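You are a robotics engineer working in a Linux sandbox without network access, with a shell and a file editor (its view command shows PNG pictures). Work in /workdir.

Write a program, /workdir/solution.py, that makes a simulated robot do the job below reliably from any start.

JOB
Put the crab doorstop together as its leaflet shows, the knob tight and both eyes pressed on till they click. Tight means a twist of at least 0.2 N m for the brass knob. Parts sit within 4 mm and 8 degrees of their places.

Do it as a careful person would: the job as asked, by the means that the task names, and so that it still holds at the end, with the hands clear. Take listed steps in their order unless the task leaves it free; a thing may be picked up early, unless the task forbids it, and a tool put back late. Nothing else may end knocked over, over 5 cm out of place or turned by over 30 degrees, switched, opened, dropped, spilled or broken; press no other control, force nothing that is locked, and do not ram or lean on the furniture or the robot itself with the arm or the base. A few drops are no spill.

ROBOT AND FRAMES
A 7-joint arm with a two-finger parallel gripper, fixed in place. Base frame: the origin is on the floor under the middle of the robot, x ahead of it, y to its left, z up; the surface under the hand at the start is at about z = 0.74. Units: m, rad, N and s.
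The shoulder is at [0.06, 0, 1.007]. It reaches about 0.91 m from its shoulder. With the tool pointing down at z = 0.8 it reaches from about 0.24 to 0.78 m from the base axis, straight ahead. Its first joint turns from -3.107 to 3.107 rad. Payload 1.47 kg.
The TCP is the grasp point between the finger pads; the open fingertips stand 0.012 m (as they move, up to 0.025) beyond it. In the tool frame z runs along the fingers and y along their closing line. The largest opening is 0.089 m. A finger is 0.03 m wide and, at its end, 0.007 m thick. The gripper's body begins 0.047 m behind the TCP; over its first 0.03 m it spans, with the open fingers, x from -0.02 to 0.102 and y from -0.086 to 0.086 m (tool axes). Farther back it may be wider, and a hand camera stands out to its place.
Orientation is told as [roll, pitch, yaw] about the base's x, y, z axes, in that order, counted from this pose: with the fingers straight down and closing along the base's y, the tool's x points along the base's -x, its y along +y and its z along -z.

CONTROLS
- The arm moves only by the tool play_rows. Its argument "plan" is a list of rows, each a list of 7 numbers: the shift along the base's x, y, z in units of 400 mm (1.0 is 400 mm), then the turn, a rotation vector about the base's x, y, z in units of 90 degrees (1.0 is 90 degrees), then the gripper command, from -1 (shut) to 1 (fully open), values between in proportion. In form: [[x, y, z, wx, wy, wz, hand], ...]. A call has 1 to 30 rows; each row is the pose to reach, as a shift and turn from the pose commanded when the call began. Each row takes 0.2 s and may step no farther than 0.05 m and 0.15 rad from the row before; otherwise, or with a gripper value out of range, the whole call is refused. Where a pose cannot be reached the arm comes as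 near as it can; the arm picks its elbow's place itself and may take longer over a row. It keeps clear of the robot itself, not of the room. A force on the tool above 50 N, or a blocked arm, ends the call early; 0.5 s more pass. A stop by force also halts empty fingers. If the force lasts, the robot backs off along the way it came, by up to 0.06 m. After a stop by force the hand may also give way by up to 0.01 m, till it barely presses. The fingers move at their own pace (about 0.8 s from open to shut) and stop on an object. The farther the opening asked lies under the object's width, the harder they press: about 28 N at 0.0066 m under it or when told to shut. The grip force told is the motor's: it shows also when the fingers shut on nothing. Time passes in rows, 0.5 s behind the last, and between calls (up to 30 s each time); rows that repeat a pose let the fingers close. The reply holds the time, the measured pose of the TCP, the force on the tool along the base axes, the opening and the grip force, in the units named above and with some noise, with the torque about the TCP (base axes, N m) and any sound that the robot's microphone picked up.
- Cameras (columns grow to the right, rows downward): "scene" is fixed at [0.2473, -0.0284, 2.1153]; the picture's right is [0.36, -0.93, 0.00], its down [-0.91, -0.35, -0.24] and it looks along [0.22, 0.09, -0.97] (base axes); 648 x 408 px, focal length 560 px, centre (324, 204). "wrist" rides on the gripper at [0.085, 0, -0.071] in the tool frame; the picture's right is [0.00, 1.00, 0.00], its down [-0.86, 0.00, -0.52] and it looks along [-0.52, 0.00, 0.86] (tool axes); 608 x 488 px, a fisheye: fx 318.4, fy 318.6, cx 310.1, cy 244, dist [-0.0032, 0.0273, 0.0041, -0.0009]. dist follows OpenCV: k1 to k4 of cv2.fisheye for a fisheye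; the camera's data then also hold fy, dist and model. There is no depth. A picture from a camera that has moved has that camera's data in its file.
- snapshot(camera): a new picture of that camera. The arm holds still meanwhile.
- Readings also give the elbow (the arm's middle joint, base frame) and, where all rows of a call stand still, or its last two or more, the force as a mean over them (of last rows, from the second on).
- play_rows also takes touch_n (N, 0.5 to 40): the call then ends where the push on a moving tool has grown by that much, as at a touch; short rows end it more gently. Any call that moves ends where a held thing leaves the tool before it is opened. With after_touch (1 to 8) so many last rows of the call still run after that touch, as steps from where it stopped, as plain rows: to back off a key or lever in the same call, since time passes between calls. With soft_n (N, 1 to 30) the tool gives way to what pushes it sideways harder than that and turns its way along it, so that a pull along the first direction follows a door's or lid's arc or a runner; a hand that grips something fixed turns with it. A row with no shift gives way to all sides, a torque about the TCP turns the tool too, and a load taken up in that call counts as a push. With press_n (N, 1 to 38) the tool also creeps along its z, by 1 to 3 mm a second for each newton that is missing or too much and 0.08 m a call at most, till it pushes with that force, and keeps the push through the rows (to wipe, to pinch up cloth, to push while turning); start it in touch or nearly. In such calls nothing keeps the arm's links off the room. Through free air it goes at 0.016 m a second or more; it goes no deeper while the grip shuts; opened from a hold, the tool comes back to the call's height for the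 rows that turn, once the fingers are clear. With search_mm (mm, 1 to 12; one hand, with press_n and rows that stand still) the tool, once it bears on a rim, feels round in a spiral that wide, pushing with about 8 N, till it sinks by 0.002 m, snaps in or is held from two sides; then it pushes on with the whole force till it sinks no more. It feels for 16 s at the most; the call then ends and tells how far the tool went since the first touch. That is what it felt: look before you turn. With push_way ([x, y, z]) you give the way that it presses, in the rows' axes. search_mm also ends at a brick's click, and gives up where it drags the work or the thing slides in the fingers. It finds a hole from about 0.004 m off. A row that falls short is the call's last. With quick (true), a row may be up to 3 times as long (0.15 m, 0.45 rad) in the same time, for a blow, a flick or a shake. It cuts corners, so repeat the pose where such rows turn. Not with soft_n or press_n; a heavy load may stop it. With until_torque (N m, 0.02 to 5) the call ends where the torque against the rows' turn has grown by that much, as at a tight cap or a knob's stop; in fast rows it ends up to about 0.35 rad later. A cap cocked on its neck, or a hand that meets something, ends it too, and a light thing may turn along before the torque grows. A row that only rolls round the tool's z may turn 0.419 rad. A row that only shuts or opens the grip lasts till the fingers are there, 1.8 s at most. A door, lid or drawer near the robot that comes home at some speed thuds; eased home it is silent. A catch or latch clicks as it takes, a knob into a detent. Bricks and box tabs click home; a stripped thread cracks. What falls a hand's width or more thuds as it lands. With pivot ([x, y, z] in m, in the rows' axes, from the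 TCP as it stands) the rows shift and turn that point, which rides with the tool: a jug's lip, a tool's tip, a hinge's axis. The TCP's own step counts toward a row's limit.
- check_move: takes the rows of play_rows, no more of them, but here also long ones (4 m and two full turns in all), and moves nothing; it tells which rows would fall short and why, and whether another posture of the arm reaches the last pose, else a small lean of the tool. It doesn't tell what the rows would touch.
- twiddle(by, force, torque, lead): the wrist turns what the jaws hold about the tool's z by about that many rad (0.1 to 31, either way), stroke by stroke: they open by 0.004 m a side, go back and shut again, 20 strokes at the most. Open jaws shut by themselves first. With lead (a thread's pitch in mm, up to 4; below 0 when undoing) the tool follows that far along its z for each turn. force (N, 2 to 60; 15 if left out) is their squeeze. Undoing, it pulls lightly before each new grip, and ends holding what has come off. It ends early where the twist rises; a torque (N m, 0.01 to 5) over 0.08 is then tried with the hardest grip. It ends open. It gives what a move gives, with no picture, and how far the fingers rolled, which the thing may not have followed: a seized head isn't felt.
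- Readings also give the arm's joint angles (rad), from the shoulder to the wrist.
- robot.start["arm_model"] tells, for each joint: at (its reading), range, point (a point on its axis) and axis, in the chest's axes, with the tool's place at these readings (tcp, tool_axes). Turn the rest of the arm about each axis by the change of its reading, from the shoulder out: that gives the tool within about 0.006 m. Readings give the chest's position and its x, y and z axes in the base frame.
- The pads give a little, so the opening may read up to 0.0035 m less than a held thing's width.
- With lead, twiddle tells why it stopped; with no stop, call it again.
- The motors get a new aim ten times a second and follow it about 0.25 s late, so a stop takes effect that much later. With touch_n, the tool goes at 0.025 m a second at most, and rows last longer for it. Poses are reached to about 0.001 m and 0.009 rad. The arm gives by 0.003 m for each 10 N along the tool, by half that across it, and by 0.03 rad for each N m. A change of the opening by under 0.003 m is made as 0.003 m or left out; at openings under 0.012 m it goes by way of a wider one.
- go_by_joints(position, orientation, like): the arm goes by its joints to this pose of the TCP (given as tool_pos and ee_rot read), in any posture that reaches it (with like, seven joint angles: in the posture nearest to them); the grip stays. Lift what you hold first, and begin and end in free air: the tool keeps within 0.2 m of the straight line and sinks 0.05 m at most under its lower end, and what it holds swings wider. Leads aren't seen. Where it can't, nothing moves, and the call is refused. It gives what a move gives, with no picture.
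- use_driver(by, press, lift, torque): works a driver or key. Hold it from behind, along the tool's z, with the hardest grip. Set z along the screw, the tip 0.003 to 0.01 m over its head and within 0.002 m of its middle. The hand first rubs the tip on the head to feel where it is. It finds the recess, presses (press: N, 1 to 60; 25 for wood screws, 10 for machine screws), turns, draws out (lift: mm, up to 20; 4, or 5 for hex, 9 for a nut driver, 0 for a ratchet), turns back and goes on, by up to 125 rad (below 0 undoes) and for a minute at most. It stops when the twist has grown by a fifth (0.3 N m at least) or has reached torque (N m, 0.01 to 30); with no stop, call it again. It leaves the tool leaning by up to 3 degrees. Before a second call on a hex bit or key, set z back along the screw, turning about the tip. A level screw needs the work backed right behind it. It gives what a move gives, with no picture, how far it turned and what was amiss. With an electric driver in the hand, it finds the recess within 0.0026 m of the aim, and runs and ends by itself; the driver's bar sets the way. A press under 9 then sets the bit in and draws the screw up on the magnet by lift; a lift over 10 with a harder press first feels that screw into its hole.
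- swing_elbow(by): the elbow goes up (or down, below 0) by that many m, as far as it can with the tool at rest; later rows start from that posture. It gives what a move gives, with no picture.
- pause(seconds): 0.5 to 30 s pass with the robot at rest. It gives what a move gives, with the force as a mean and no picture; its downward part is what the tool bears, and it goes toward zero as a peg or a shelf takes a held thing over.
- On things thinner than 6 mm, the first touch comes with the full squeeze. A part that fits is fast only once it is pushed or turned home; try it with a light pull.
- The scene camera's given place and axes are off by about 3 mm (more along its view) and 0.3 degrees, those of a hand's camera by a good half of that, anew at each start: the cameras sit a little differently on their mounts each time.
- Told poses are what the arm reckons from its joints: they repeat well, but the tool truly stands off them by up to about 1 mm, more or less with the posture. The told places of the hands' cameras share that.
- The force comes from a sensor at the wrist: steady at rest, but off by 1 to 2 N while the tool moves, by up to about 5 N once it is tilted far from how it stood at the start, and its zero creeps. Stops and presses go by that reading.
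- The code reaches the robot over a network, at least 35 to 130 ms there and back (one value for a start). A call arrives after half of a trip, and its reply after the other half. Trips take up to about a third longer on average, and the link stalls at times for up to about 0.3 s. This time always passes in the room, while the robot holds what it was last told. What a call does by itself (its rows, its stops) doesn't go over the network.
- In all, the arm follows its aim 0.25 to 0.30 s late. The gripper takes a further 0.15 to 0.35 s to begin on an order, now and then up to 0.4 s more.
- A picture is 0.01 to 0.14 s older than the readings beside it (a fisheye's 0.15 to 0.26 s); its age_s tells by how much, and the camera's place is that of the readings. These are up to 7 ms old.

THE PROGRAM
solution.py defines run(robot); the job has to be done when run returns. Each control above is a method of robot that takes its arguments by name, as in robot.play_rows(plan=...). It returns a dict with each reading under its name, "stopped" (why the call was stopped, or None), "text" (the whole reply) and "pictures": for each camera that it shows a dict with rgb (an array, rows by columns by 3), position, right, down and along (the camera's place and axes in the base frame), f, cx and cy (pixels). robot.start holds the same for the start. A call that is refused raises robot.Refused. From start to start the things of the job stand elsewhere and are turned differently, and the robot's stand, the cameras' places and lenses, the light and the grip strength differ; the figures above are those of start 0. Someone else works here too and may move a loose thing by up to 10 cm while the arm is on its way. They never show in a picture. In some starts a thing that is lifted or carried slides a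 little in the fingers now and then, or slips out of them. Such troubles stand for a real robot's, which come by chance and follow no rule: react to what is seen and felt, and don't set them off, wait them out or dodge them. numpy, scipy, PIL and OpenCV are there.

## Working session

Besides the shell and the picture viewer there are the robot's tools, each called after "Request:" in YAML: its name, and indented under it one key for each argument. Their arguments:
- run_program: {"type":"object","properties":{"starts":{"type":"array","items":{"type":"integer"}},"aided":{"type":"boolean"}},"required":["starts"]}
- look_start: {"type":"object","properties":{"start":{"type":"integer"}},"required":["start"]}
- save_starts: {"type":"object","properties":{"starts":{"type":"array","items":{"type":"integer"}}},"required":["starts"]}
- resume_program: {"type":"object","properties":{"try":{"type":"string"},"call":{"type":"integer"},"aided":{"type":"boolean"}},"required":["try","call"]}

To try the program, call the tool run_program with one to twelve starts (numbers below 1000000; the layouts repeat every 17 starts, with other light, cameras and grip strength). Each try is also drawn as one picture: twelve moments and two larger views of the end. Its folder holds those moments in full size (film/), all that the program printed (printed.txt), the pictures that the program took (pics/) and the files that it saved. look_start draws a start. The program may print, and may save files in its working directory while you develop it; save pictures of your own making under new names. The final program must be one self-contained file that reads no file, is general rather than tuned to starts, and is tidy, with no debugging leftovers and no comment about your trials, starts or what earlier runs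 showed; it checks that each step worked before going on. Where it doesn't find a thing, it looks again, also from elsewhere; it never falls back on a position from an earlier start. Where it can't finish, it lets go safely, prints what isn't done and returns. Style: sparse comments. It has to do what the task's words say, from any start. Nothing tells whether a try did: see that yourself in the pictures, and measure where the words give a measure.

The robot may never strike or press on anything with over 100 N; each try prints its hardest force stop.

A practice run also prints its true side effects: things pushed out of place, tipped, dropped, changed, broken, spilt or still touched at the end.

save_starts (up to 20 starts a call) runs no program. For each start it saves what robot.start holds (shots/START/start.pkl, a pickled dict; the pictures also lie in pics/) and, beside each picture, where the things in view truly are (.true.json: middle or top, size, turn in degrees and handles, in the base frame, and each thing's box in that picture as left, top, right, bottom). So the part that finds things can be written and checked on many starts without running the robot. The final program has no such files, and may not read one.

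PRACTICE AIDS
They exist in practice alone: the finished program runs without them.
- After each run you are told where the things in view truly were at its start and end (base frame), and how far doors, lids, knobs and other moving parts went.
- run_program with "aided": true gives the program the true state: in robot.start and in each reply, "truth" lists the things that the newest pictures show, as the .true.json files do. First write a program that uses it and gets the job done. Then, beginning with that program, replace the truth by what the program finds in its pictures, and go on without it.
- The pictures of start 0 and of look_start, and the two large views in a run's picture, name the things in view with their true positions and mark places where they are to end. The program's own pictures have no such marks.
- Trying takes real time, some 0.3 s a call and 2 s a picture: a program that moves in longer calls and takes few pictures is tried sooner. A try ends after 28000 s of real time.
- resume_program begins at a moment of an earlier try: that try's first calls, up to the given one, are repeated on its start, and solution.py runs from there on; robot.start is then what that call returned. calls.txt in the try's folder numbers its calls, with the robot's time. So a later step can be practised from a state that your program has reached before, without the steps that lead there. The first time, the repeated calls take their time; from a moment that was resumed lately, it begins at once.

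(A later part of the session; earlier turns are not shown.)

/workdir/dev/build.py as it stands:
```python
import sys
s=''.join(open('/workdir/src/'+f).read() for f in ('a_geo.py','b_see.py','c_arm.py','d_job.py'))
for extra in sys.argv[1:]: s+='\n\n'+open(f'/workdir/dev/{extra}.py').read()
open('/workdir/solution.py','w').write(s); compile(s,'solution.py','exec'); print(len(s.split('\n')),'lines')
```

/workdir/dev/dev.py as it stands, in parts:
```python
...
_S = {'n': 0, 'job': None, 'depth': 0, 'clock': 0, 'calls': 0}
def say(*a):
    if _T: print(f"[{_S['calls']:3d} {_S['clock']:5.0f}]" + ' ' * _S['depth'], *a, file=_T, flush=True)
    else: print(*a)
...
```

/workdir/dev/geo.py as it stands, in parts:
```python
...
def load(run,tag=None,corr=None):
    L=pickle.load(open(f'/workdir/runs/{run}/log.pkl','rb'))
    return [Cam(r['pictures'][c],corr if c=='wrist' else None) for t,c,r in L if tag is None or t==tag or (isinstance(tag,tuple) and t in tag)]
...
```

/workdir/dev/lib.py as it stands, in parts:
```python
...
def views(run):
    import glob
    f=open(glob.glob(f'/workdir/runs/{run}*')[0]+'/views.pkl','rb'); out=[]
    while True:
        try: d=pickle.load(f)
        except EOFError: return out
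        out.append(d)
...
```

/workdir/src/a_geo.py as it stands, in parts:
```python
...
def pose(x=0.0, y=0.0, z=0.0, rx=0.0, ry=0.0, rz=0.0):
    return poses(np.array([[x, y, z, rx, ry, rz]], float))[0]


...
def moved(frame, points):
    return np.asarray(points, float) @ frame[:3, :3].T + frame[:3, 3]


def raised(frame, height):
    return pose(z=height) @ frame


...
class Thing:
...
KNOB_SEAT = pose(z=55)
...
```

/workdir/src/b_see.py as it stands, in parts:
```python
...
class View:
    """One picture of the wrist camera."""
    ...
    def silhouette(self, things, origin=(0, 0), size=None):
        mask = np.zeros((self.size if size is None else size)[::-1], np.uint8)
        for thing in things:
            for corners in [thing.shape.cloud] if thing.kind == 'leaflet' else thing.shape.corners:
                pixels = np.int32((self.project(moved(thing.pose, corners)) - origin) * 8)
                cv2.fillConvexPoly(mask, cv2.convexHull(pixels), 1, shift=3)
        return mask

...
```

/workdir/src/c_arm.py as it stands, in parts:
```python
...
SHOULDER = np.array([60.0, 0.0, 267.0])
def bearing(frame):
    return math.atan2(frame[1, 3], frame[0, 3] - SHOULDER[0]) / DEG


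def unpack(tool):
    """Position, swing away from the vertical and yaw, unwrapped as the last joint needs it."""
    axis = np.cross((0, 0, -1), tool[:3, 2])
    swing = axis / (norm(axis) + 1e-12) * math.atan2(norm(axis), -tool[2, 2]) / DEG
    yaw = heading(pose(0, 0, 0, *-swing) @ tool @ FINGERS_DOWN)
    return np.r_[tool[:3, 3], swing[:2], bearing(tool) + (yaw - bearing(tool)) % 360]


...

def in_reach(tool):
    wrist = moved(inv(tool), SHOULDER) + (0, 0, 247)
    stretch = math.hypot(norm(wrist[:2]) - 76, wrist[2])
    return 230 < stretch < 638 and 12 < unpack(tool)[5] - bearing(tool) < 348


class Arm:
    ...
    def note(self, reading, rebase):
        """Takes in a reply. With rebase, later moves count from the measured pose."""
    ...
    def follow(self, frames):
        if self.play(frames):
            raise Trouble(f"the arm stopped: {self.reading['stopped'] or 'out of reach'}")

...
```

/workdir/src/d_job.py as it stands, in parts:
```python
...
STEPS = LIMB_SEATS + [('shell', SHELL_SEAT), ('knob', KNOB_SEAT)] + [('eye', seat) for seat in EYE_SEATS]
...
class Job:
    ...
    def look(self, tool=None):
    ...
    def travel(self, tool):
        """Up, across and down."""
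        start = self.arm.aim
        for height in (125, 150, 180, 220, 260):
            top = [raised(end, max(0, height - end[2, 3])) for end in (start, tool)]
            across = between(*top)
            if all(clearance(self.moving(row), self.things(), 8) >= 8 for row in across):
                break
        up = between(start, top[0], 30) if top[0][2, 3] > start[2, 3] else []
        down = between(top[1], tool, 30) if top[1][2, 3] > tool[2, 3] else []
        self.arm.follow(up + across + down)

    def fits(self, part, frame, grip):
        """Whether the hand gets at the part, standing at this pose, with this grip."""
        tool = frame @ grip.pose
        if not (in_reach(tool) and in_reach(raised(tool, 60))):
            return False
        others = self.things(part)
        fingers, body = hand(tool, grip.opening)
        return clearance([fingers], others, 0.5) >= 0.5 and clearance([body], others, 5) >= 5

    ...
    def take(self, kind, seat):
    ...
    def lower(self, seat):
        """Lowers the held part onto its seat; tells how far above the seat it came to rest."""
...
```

View /workdir/v/a.png

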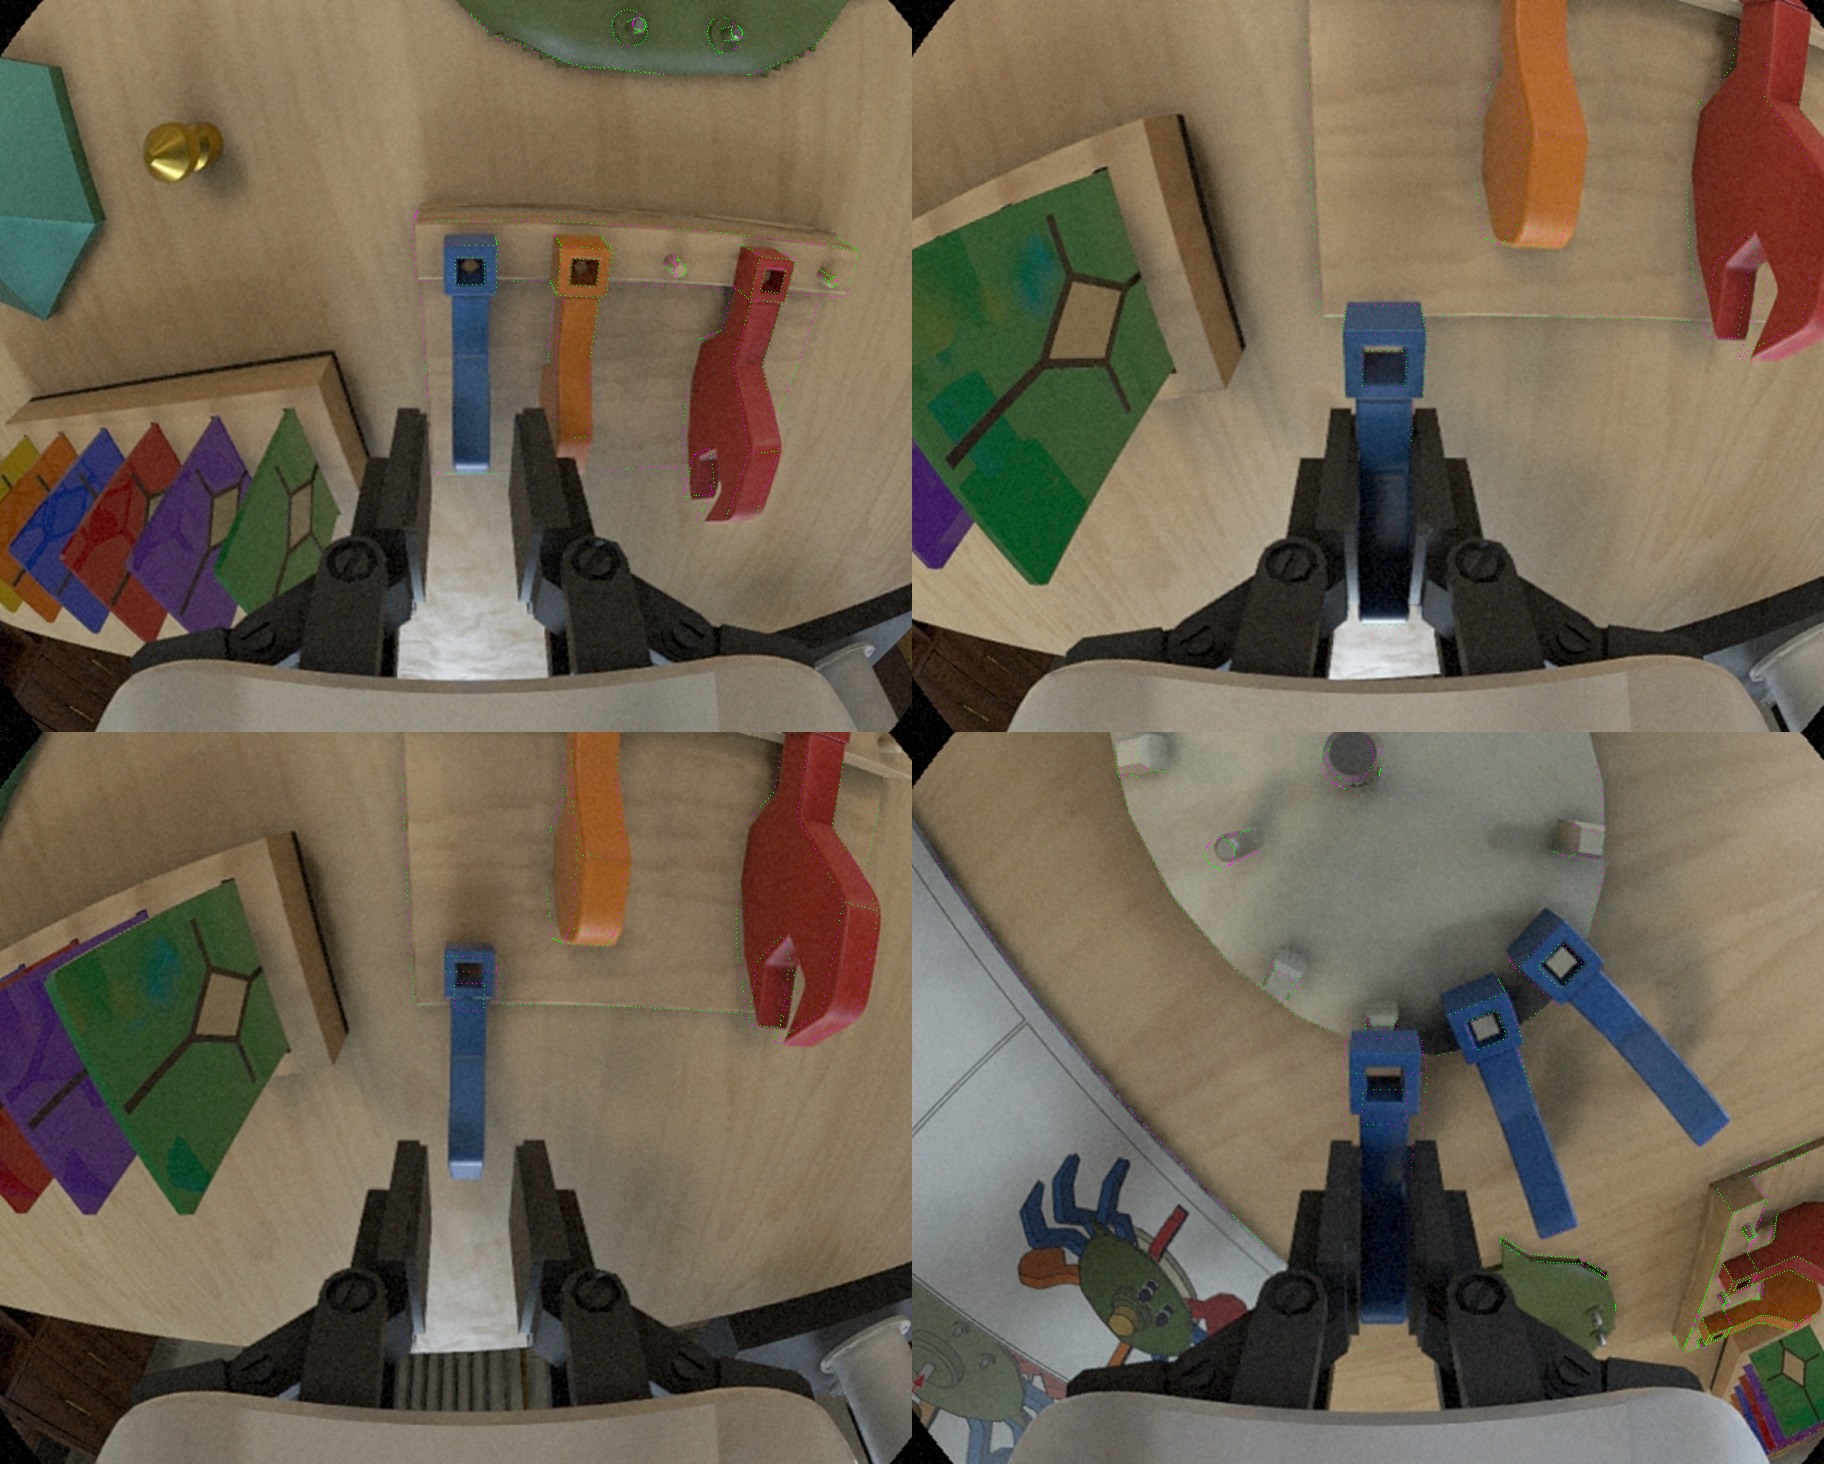

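```bash
cd /workdir && python - <<'EOF'
s=open('src/c_arm.py').read()
s=s.replace('''def in_reach(tool):
    wrist = moved(inv(tool), SHOULDER) + (0, 0, 247)
    stretch = math.hypot(norm(wrist[:2]) - 76, wrist[2])
    return 230 < stretch < 638 and 12 < unpack(tool)[5] - bearing(tool) < 348
''','''def stretch(tool):
    """How far the wrist is from the shoulder; the straight arm spans 649."""
    wrist = moved(inv(tool), SHOULDER) + (0, 0, 247)
    return math.hypot(norm(wrist[:2]) - 76, wrist[2])


def in_reach(tool):
    return (230 < stretch(tool) < 640 and stretch(raised(tool, 55)) < 645
            and 12 < unpack(tool)[5] - bearing(tool) < 348)


def drawn_in(tool):
    """The pose, moved towards the robot as far as the arm's length calls for."""
    while stretch(tool) > 645.5:
        tool = pose(*moved(pose(rz=bearing(tool)), (-1, 0, 0))) @ tool
    return tool
''')
open('src/c_arm.py','w').write(s)
s=open('src/d_job.py').read()
s=s.replace("if not (in_reach(tool) and in_reach(raised(tool, 60))):","if not in_reach(tool):")
s=s.replace("self.arm.follow(up + across + down)","self.arm.follow([drawn_in(row) for row in up + across + down])")
open('src/d_job.py','w').write(s)
EOF
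cat > dev/res.py <<'EOF'
def restore(robot, run_, k=-1):
    import glob
    f = open(glob.glob(f'/workdir/runs/{run_}*')[0] + '/views.pkl', 'rb'); V = []
    try:
        while True: V.append(pickle.load(f))
    except EOFError: pass
    d = V[k]
    if 'finger_gap' not in robot.start: robot.start = robot.pause(seconds=0.5)
    j = Job(robot); j.wood, j.mount_error = d['wood'], d['err']; j.arm.opening = j.arm.gap
    for kind, T, seat in d['things']:
        t = Thing(kind, T)
        if kind == 'belly': j.belly = t; j.belly_home = T
        elif kind == 'leaflet': j.leaflet = t
        elif kind == 'board': j.boards.append(t)
        else:
            j.parts.append(t)
            for kk, s in STEPS:
                if kk == kind and norm((j.belly.pose @ s - T)[:3, 3]) < 4: t.seat = s
    j.overview = [(v, (v.labels == 0) | (cv2.dilate(v.silhouette([Thing(a, b) for a, b, c in V[6]['things'] if a != 'leaflet']), np.ones((9, 9))) > 0))
                  for v in [View(x['pic'], x['gap'], j.wood, j.mount_error) for x in V[:3]]]
    return j
def tr(r, name):
    return [(t['centre'], t['yaw'], t['tilt']) for t in r.get('truth', []) if t['name'] == name]
EOF
cat > dev/x.py <<'EOF'
def _run(robot):
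    j = restore(robot, '008'); a = j.arm
    j.take('knob', KNOB_SEAT); j.lower(KNOB_SEAT)
    for by, kw in ((3, dict(lead=1.25)), (6.3, dict(lead=1.25)), (12, dict(lead=1.25)), (25, dict(lead=1.25, torque=0.3)), (25, dict(lead=1.25, torque=0.3))):
        r = robot.twiddle(by=by, **kw); a.note(r, True); j.held = None
        j.look(); say([(t['name'], t['centre'], t['yaw']) for t in _S['truth'] if t['name'] in ('brass knob', 'crab belly', 'carapace')], a.reading['ee_rot'])
EOF
python dev/build.py dev res x
```

```text
1200 lines
```

Request:
resume_program:
  try: "008_start2"
  call: 239
  aided: true

```text
start 2: the program ran to its end; ended at 605 s after 30 calls; force stops 0; side effects: none; picture: runs/009_start2/film.png
truly, at the start (base frame, m): walking leg middle [0.614, 0.416, 0.775], turned 172.0 degrees; swimming paddle middle [0.611, 0.382, 0.769], turned 172.0 degrees; walking leg middle [0.605, 0.347, 0.775], turned 172.0 degrees; pincer middle [0.591, 0.314, 0.778], turned 172.0 degrees; walking leg middle [0.595, 0.278, 0.775], turned 172.0 degrees; walking leg middle [0.476, -0.032, 0.775], turned -173.0 degrees; pincer middle [0.471, -0.068, 0.778], turned -173.0 degrees; walking leg middle [0.484, -0.102, 0.775], turned -173.0 degrees; walking leg middle [0.488, -0.137, 0.775], turned -173.0 degrees; swimming paddle middle [0.494, -0.171, 0.769], turned -173.0 degrees; carapace middle [0.764, 0.33, 0.752], turned -92.0 degrees; brass knob middle [0.683, -0.228, 0.751], turned -78.0 degrees; crab eye middle [0.825, -0.282, 0.752], turned -118.0 degrees; crab eye middle [0.61, -0.272, 0.752], turned -55.0 degrees; peg board middle [0.474, -0.103, 0.755], turned -83.0 degrees; crab belly middle [0.72, 0.04, 0.775], turned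 -90.0 degrees
truly, at the end (base frame, m): walking leg middle [0.763, 0.131, 0.769], turned 61.0 degrees; swimming paddle middle [0.792, 0.091, 0.763], turned 30.0 degrees; walking leg middle [0.722, 0.145, 0.769], turned 88.0 degrees; pincer middle [0.637, 0.096, 0.772], turned 152.0 degrees; walking leg middle [0.68, 0.134, 0.769], turned 115.0 degrees; walking leg middle [0.681, -0.054, 0.769], turned -115.0 degrees; pincer middle [0.638, -0.017, 0.772], turned -152.0 degrees; walking leg middle [0.723, -0.066, 0.769], turned -87.0 degrees; walking leg middle [0.763, -0.051, 0.769], turned -62.0 degrees; swimming paddle middle [0.792, -0.012, 0.763], turned -31.0 degrees; carapace middle [0.72, 0.04, 0.782], turned -90.0 degrees; brass knob middle [0.72, 0.04, 0.806], turned -95.0 degrees; crab eye middle [0.825, -0.282, 0.752], turned -118.0 degrees; crab eye middle [0.61, -0.272, 0.752], turned -55.0 degrees; crab belly middle [0.72, 0.04, 0.775], turned -90.0 degrees; crab leaflet middle [0.944, 0.04, 0.873], turned -90.0 degrees
```

```bash
cd /workdir; ls; ls runs; cat runs/009_start2/trace.txt | cut -c1-400; cat dev/x.py
```

```text
dev
pics
runs
shots
solution.py
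src
start0
v
002_start0
003_start0
004_start4
005_start4
006_start0
006_start1
006_start2
006_start3
006_start4
006_start5
007_start1
008_start2
009_start2
[  0     0] pick knob[682.1,-228.5,-0.0,-0.0,-0.0,-1.3] grip(w31,lean0,yaw180)
[  3   382]  v0 pick knob[682.4,-229.3,0.1,-0.0,0.0,-1.3] d [ 0.31 -0.72  0.07 -0.    0.   -0.  ] shows [0.89 0.76] 28
[  7   388]  play_rows {'touch_n': 6} z 25.4 F [-0.2  0.2 -0.6] Tz 0.0 gap 0.0423 
[  8   390] lower [0.0,0.0,55.0,0.0,0.0,0.0]
[ 11   394]  v1 track_held knob[719.2,37.7,85.3,0.2,0.2,-0.2] d [ 0.28  0.19  0.73 -0.04  0.01  0.09] shows [0.88 0.65] 17
[ 15   400]  play_rows {'touch_n': 5} z 88.4 F [ 1.   0.4 -2.4] Tz 0.0 gap 0.0308 stopped in row 10: touch
[ 15   400]  -> 7.00
[ 16   416] twiddle {'by': 3, 'lead': 1.25} z 88.2 F [ 0.   0.1 -0.5] Tz 0.0 gap 0.0467 fingers rolled: 3.002 | strokes: 3
[ 18   418] [('carapace', [0.72, 0.039, 0.783], -90.0), ('brass knob', [0.72, 0.04, 0.813], 113.0), ('crab belly', [0.72, 0.04, 0.775], -90.0)] [0.007, -0.009, 2.232]
[ 19   448] twiddle {'by': 6.3, 'lead': 1.25} z 86.0 F [ 0.   0.  -0.5] Tz 0.01 gap 0.0467 fingers rolled: 6.301 | strokes: 4
[ 21   449] [('carapace', [0.72, 0.039, 0.783], -90.0), ('brass knob', [0.72, 0.04, 0.812], 111.0), ('crab belly', [0.72, 0.04, 0.775], -90.0)] [0.004, -0.019, 2.22]
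[ 22   503] twiddle {'by': 12, 'lead': 1.25} z 82.7 F [ 0.2 -0.1 -0.3] Tz 0.01 gap 0.0465 fingers rolled: 12.008 | strokes: 6
[ 24   504] [('carapace', [0.72, 0.039, 0.783], -90.0), ('brass knob', [0.72, 0.04, 0.81], 137.0), ('crab belly', [0.72, 0.04, 0.775], -90.0)] [0.006, -0.028, 2.777]
[ 25   589] twiddle {'by': 25, 'lead': 1.25, 'torque': 0.3} z 80.5 F [-0.1  0.3 -0.2] Tz 0.0 gap 0.0449 fingers rolled: 16.528 | strokes: 9 | stopped: the twist at the wrist rose to the torque asked for
[ 27   590] [('carapace', [0.72, 0.04, 0.782], -90.0), ('brass knob', [0.72, 0.04, 0.806], -96.0), ('crab belly', [0.72, 0.04, 0.775], -90.0)] [-0.028, -0.017, -2.365]
[ 28   603] twiddle {'by': 25, 'lead': 1.25, 'torque': 0.3} z 80.1 F [ 0.1  0.1 -0.3] Tz 0.01 gap 0.0481 fingers rolled: 0.0 | strokes: 2 | stopped: the twist at the wrist rose to the torque asked for
[ 30   605] [('carapace', [0.72, 0.04, 0.782], -90.0), ('brass knob', [0.72, 0.04, 0.806], -95.0), ('crab belly', [0.72, 0.04, 0.775], -90.0)] [-0.01, -0.018, -2.402]
[ 30   605] cpu 1
def _run(robot):
    j = restore(robot, '008'); a = j.arm
    j.take('knob', KNOB_SEAT); j.lower(KNOB_SEAT)
    for by, kw in ((3, dict(lead=1.25)), (6.3, dict(lead=1.25)), (12, dict(lead=1.25)), (25, dict(lead=1.25, torque=0.3)), (25, dict(lead=1.25, torque=0.3))):
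        r = robot.twiddle(by=by, **kw); a.note(r, True); j.held = None
        j.look(); say([(t['name'], t['centre'], t['yaw']) for t in _S['truth'] if t['name'] in ('brass knob', 'crab belly', 'carapace')], a.reading['ee_rot'])
```

```bash
cd /workdir; cat src/a_geo.py src/c_arm.py
```

```text
"""Puts the crab doorstop together, guided by the wrist camera and the force sensor.

Lengths are in mm and angles in degrees. Poses are 4 x 4 matrices in the base frame, with
heights counted from the table top.
"""
import functools
import itertools
import math

import cv2
import numpy as np
from numpy.linalg import inv, norm
from scipy.spatial import ConvexHull
from scipy.spatial.transform import Rotation

TABLE = 740.0
DEG = math.pi / 180


class Trouble(Exception):
    """A step did not work."""


# ---------------------------------------------------------------- geometry

def pose(x=0.0, y=0.0, z=0.0, rx=0.0, ry=0.0, rz=0.0):
    return poses(np.array([[x, y, z, rx, ry, rz]], float))[0]


def poses(steps):
    out = np.tile(np.eye(4), (len(steps), 1, 1))
    out[:, :3, :3] = Rotation.from_rotvec(steps[:, 3:] * DEG).as_matrix()
    out[:, :3, 3] = steps[:, :3]
    return out


def moved(frame, points):
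    return np.asarray(points, float) @ frame[:3, :3].T + frame[:3, 3]


def raised(frame, height):
    return pose(z=height) @ frame


def heading(frame):
    return math.atan2(frame[1, 0], frame[0, 0]) / DEG


def tilt(frame):
    return math.acos(np.clip(frame[2, 2], -1, 1)) / DEG


def levelled(frame):
    return pose(*frame[:2, 3], rz=heading(frame))


def apart(a, b):
    """Distance and angle between two poses."""
    return norm(a[:3, 3] - b[:3, 3]), Rotation.from_matrix(a[:3, :3].T @ b[:3, :3]).magnitude() / DEG


def ring(a, b, z, count=16, at=(0, 0)):
    t = np.arange(count) * 2 * math.pi / count
    return np.c_[at[0] + a * np.cos(t), at[1] + b * np.sin(t), np.full(count, float(z))]


def square(half, z):
    return np.array([[half, -half, z], [half, half, z], [-half, half, z], [-half, -half, z]], float)


def box(xs, ys, zs):
    return np.array(list(itertools.product(xs, ys, zs)), float)


def turned(profile, count=16, at=(0, 0)):
    return np.vstack([ring(r, r, z, count, at) for r, z in profile])


def slab(outline, half):
    return np.array([(x, y, z) for x, z in outline for y in (-half, half)], float)


class Shape:
    """A union of convex pieces, with the edges that a camera can see on it."""

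    def __init__(self, pieces, rims=(), crease=25, floor=-99):
        hulls = [ConvexHull(piece) for piece in pieces]
        self.corners = [hull.points[hull.vertices] for hull in hulls]
        self.planes = [np.unique(hull.equations.round(5), axis=0) for hull in hulls]
        every = np.vstack(self.corners)
        self.middle = (every.min(0) + every.max(0)) / 2
        self.radius = norm(every - self.middle, axis=1).max()
        edges, cloud = [], [every]
        for k, hull in enumerate(hulls):
            own = np.vstack([self.cut(*edge) for edge in self.hull_edges(hull)])
            centres = own[:, :2].mean(1)
            cloud.append(centres)
            keep = centres[:, 2] > floor
            for other in self.planes[:k] + self.planes[k + 1:]:
                keep &= (centres @ other[:, :3].T + other[:, 3]).max(1) > 0.05
            edges.append(own[keep])
        for rim, up in rims:
            normal = np.array([0.0, 0.0, up])
            edges += [self.cut(a, b, normal, normal) for a, b in zip(rim, np.roll(rim, -1, 0))]
        edges = np.vstack(edges)
        self.ends, self.faces = edges[:, :2], edges[:, 2:]
        bend = (self.faces[:, 0] * self.faces[:, 1]).sum(1)
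        self.smooth = (bend > math.cos(crease * DEG)) & (bend < 1)
        cloud = np.vstack(cloud)
        self.cloud = cloud[np.unique((cloud / 4).round(), axis=0, return_index=True)[1]]

    @staticmethod
    def hull_edges(hull):
        normals = hull.equations[:, :3]
        for i, neighbours in enumerate(hull.neighbors):
            for k, j in enumerate(neighbours):
                if i < j and normals[i] @ normals[j] < 0.9999:
                    yield *hull.points[np.delete(hull.simplices[i], k)], normals[i], normals[j]

    @staticmethod
    def cut(a, b, face, other_face):
        stops = np.linspace(a, b, math.ceil(norm(b - a) / 6.5) + 1)
        return np.array([(p, q, face, other_face) for p, q in zip(stops, stops[1:])])

    def distance(self, points):
        """Signed distance, a little short near corners."""
        return np.min([(points @ p[:, :3].T + p[:, 3]).max(-1) for p in self.planes], 0)

    def hides(self, points, eye, margin):
        hidden = np.zeros(len(points), bool)
        for plane in self.planes:
            room = margin - points @ plane[:, :3].T - plane[:, 3]
            rate = (eye - points) @ plane[:, :3].T + 1e-12
            t = room / rate
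            hidden |= np.where(rate < 0, t, 0).max(1, initial=0) < np.where(rate > 0, t, 1).min(1, initial=1)
        return hidden


class Thing:
    def __init__(self, kind, frame, shape=None):
        self.kind, self.pose = kind, frame
        self.shape = shape or shape_of(kind)
        self.seat = None

    @property
    def middle(self):
        return moved(self.pose, self.shape.middle)

    @property
    def cloud(self):
        return moved(self.pose, self.shape.cloud)

    def at(self, frame):
        return Thing(self.kind, frame, self.shape)

    def distance(self, points):
        return self.shape.distance(moved(inv(self.pose), points))


def clearance(things, others, enough=30.0):
    """The smallest gap between two groups of things."""
    least = enough
    for a, b in itertools.product(things, others):
        if norm(a.middle - b.middle) < a.shape.radius + b.shape.radius + least:
            least = min(least, b.distance(a.cloud).min(), a.distance(b.cloud).min())
    return least


# ---------------------------------------------------------------- the parts and the hand

PLATE = 16.0
PEG_TOP = 28.9
STUD_TOP = 70.0
RAIL = 22.0
PIN_PITCH = 35.0
PEGS = [('leg', 59, -23, -25), ('leg', 67, 1, 2), ('leg', 57, 25, 28),
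        ('paddle', 33, 40, 60), ('pincer', 34, -40, -62)]
LIMB_SEATS = [(kind, pose(side * x, y, PLATE, rz=way if side > 0 else 180 - way))
              for kind, x, y, way in PEGS for side in (1, -1)]
SHELL_SEAT = pose(z=30)
KNOB_SEAT = pose(z=55)
EYE_SEATS = [pose(side * 17, -42, 41.5) for side in (1, -1)]

# Thickness, then the side view in convex pieces, from the middle of the hub's underside.
LIMBS = {
    'leg': (12, [[(8, 0), (31.5, 0), (30, 14), (8, 14)],
                 [(31.5, 0), (52.5, 21.3), (51.9, 38.7), (30, 14)],
                 [(52.5, 21.3), (68.3, 7.9), (80.8, 13.8), (58.4, 37.1), (51.9, 38.7)],
                 [(68.3, 7.9), (78.5, -16), (84, -16), (80.8, 13.8)]]),
    'paddle': (12, [[(8, 0), (31, 0), (30.8, 13.8), (8, 13.8)],
                    [(31, 0), (38.3, 3.6), (38.7, 17.4), (30.8, 13.8)],
                    [(38.3, 3.6), (50, -16), (67.5, -16), (81.1, 2.3), (77.3, 21.1), (71.4, 26.6),
                     (52.4, 28.7), (38.7, 17.4)]]),
    'pincer': (14, [[(8, 0), (27.1, 0), (34.3, 13.8), (8, 13.8)],
                    [(27.1, 0), (40.1, -16), (59.4, -16), (83.8, -5.4), (83.3, 8.4), (70.4, 18.5),
                     (34.3, 13.8)],
                    [(83.8, -5.4), (103.9, 13.4), (83.3, 8.4)],
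                    [(34.3, 13.8), (70.4, 18.5), (81, 31.7), (83.7, 45.6), (53.8, 41.2)],
                    [(81, 31.7), (101.6, 29.3), (83.7, 45.6)]]),
}
SHELL_OUTLINE = [(0, -57), (33, -54.4), (60.6, -42.5), (82.3, -15.5), (81.9, 8.2), (63.9, 36),
                 (35.9, 55), (0, 57.9)]


@functools.cache
def shape_of(kind):
    if kind in LIMBS:
        thickness, pieces = LIMBS[kind]
        hub = box((-8, 8), (-8, 8), (0, 14))
        return Shape([hub] + [slab(piece, thickness / 2) for piece in pieces],
                     [(square(4.35, 14), 1), (square(4.35, 0), -1)])
    if kind == 'belly':
        peg = np.vstack([square(4.05, 0), square(4.05, 10.3), square(2.85, PEG_TOP - PLATE)])
        return Shape([np.vstack([ring(80, 56, 0, 20), ring(80, 56, PLATE, 20)]),
                      turned([(4, PLATE), (4, 68), (3, STUD_TOP)]),
                      turned([(3, PLATE), (3, 43)], at=(0, 30))]
                     + [moved(seat, peg) for _, seat in LIMB_SEATS], crease=40, floor=PLATE - 1)
    if kind == 'shell':
        edge = [(s * x, y, z) for x, y in SHELL_OUTLINE for s in (1, -1) for z in (0, 4)]
        pieces = [np.vstack([edge, ring(40, 32, 11)]),
                  np.vstack([ring(26, 19.1, 10, 24), ring(26, 19.1, 21.9, 24), ring(22, 16, 25, 24)])]
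        for s in (1, -1):
            pieces += [np.array([(s * x, y, z) for x, y in ((103, -8.5), (78, -3), (78, -18.5))
                                 for z in (0, 4)]),
                       turned([(6.3, 5), (6.3, 11.5)], 12, (s * 17, -42)),
                       turned([(2.2, 11.5), (2.2, 20.5)], 12, (s * 17, -42))]
        return Shape(pieces, [(ring(4.45, 4.45, 25, 12), 1), (ring(3.55, 3.55, 11.1, 8, (0, 30)), 1)], 35)
    if kind == 'knob':
        return Shape([turned([(10, 0), (10, 4)], 12),
                      moved(pose(rz=15), turned([(16, 4), (16, 17), (12, 20.5), (6.5, 22.5), (1, 23)], 12))], crease=120)
    if kind == 'eye':
        ball = [(7.75 * math.cos(a * DEG), 17.2 + 7.75 * math.sin(a * DEG)) for a in range(-80, 81, 20)]
        return Shape([turned([(6.1, 0), (6.1, 12.5)], 12), turned(ball)], crease=120)
    if kind == 'board':
        return Shape([box((-12, 112), (-88, 88), (0, 6)), box((-12, 9), (-88, 88), (0, RAIL))]
                     + [turned([(2.5, RAIL), (2.5, 30)], 8, (0, PIN_PITCH * k)) for k in range(-2, 3)])
    return Shape([np.vstack([box((0, 190), (-212, 212), (0,)), box((154,), (-212, 212), (267,))])])


FINGERS_DOWN = pose(ry=180)
CAMERA_MOUNT = np.array([[0, -0.8554, -0.518, 85.4], [1, 0, 0, 0], [0, -0.518, 0.8554, -70.5], [0, 0, 0, 1]])
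FULL_OPENING = 89.0


def fingertip(gap):
    """How far the fingertips stand beyond the TCP."""
    return 23.5 - 11.5 * ((gap - 8) / 81) ** 2


@functools.cache
def hand_shapes(gap):
    """The fingers and the gripper's body at this opening."""
    inner, tip = gap / 2, fingertip(gap)
    finger = np.vstack([box((-15, 15), (inner, inner + thick), (tip - back,))
                        for back, thick in ((0, 7), (18, 13), (45, 17))])
    knuckle = np.vstack([box((-17, 17), (inner + 3, inner + 20), (tip - 40,)),
                         box((-20, 20), (inner + 3, inner + 44), (-47,))])
    fingers = Shape([piece * (1, side, 1) for piece in (finger, knuckle) for side in (1, -1)])
    wide = max(inner + 44, 62)
    body = Shape([box((-20, 20), (-wide, wide), (-77, -47)), box((20, 102), (-28, 28), (-120, -47)),
                  box((-45, 45), (-62, 62), (-150, -77)), box((-55, 55), (-55, 55), (-300, -150))])
    return fingers, body


def hand(tool, gap):
    return [Thing('hand', tool, shape) for shape in hand_shapes(round(gap))]


# ---------------------------------------------------------------- moving

SHOULDER = np.array([60.0, 0.0, 267.0])


def bearing(frame):
    return math.atan2(frame[1, 3], frame[0, 3] - SHOULDER[0]) / DEG


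def unpack(tool):
    """Position, swing away from the vertical and yaw, unwrapped as the last joint needs it."""
    axis = np.cross((0, 0, -1), tool[:3, 2])
    swing = axis / (norm(axis) + 1e-12) * math.atan2(norm(axis), -tool[2, 2]) / DEG
    yaw = heading(pose(0, 0, 0, *-swing) @ tool @ FINGERS_DOWN)
    return np.r_[tool[:3, 3], swing[:2], bearing(tool) + (yaw - bearing(tool)) % 360]


def pack(state):
    return pose(*state[:5]) @ pose(rz=state[5]) @ FINGERS_DOWN


def between(start, end, step=45.0):
    """Tool poses from start to end, a row apart."""
    a, b = unpack(start), unpack(end)
    count = math.ceil(max(norm((b - a)[:3]) / step, (norm((b - a)[3:5]) + abs(b - a)[5]) / 8, 1))
    return [pack(state) for state in np.linspace(a, b, count + 1)[1:]]


def stretch(tool):
    """How far the wrist is from the shoulder; the straight arm spans 649."""
    wrist = moved(inv(tool), SHOULDER) + (0, 0, 247)
    return math.hypot(norm(wrist[:2]) - 76, wrist[2])


def in_reach(tool):
    return (230 < stretch(tool) < 640 and stretch(raised(tool, 55)) < 645
            and 12 < unpack(tool)[5] - bearing(tool) < 348)


def drawn_in(tool):
    """The pose, moved towards the robot as far as the arm's length calls for."""
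    while stretch(tool) > 645.5:
        tool = pose(*moved(pose(rz=bearing(tool)), (-1, 0, 0))) @ tool
    return tool


class Arm:
    def __init__(self, robot):
        self.robot = robot
        self.opening = FULL_OPENING
        self.note(robot.start, True)

    def note(self, reading, rebase):
        """Takes in a reply. With rebase, later moves count from the measured pose."""
        self.reading = reading
        self.gap = reading['finger_gap'] * 1000
        self.tool = np.eye(4)
        self.tool[:3, :3] = Rotation.from_euler('xyz', reading['ee_rot']).as_matrix() @ FINGERS_DOWN[:3, :3]
        self.tool[:3, 3] = np.array(reading['tool_pos']) * 1000 - (0, 0, TABLE)
        if rebase:
            self.aim = self.tool

    def unfold(self):
        self.note(self.robot.go_by_joints(position=[0.45, 0.0, 1.0], orientation=[0.0, 0.0, math.pi],
                                          like=[0, -0.3, 0, 1.9, 0, 1.3, 0]), True)

    def rest(self, seconds):
        self.note(self.robot.pause(seconds=seconds), True)

    def play(self, frames, **options):
        """Goes through these tool poses; tells whether it was stopped on the way."""
        for k in range(0, len(frames), 21):
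            rows = frames[k:k + 21]
            plan = [[*(row[:3, 3] - self.aim[:3, 3]) / 400,
                     *Rotation.from_matrix(row[:3, :3] @ self.aim[:3, :3].T).as_rotvec() / (90 * DEG),
                     2 * self.opening / FULL_OPENING - 1] for row in rows]
            reading = self.robot.play_rows(plan=np.array(plan).tolist(), **options)
            self.aim = rows[-1]
            stopped = bool(reading['stopped']) or 'out of reach' in reading['text']
            self.note(reading, stopped)
            if stopped:
                return True
        return False

    def follow(self, frames):
        if self.play(frames):
            raise Trouble(f"the arm stopped: {self.reading['stopped'] or 'out of reach'}")

    def move(self, tool, step=45.0):
        self.follow(between(self.aim, tool, step))

    def steer(self, tool):
        """Moves, then corrects what the arm falls short by."""
        for _ in range(3):
            self.aim = self.tool
            self.follow(between(self.aim, tool, 15) + [tool])
            distance, angle = apart(self.tool, tool)
            if distance < 0.35 and angle < 0.35:
                break
        self.aim = self.tool

    def feel(self, tool, force, step=1.5):
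        """Moves slowly; tells whether it met this force."""
        return self.play(between(self.aim, tool, step) + [tool], touch_n=force)

    def grip(self, opening):
        self.opening = min(opening, FULL_OPENING)
        self.play([self.aim] * 2)
```

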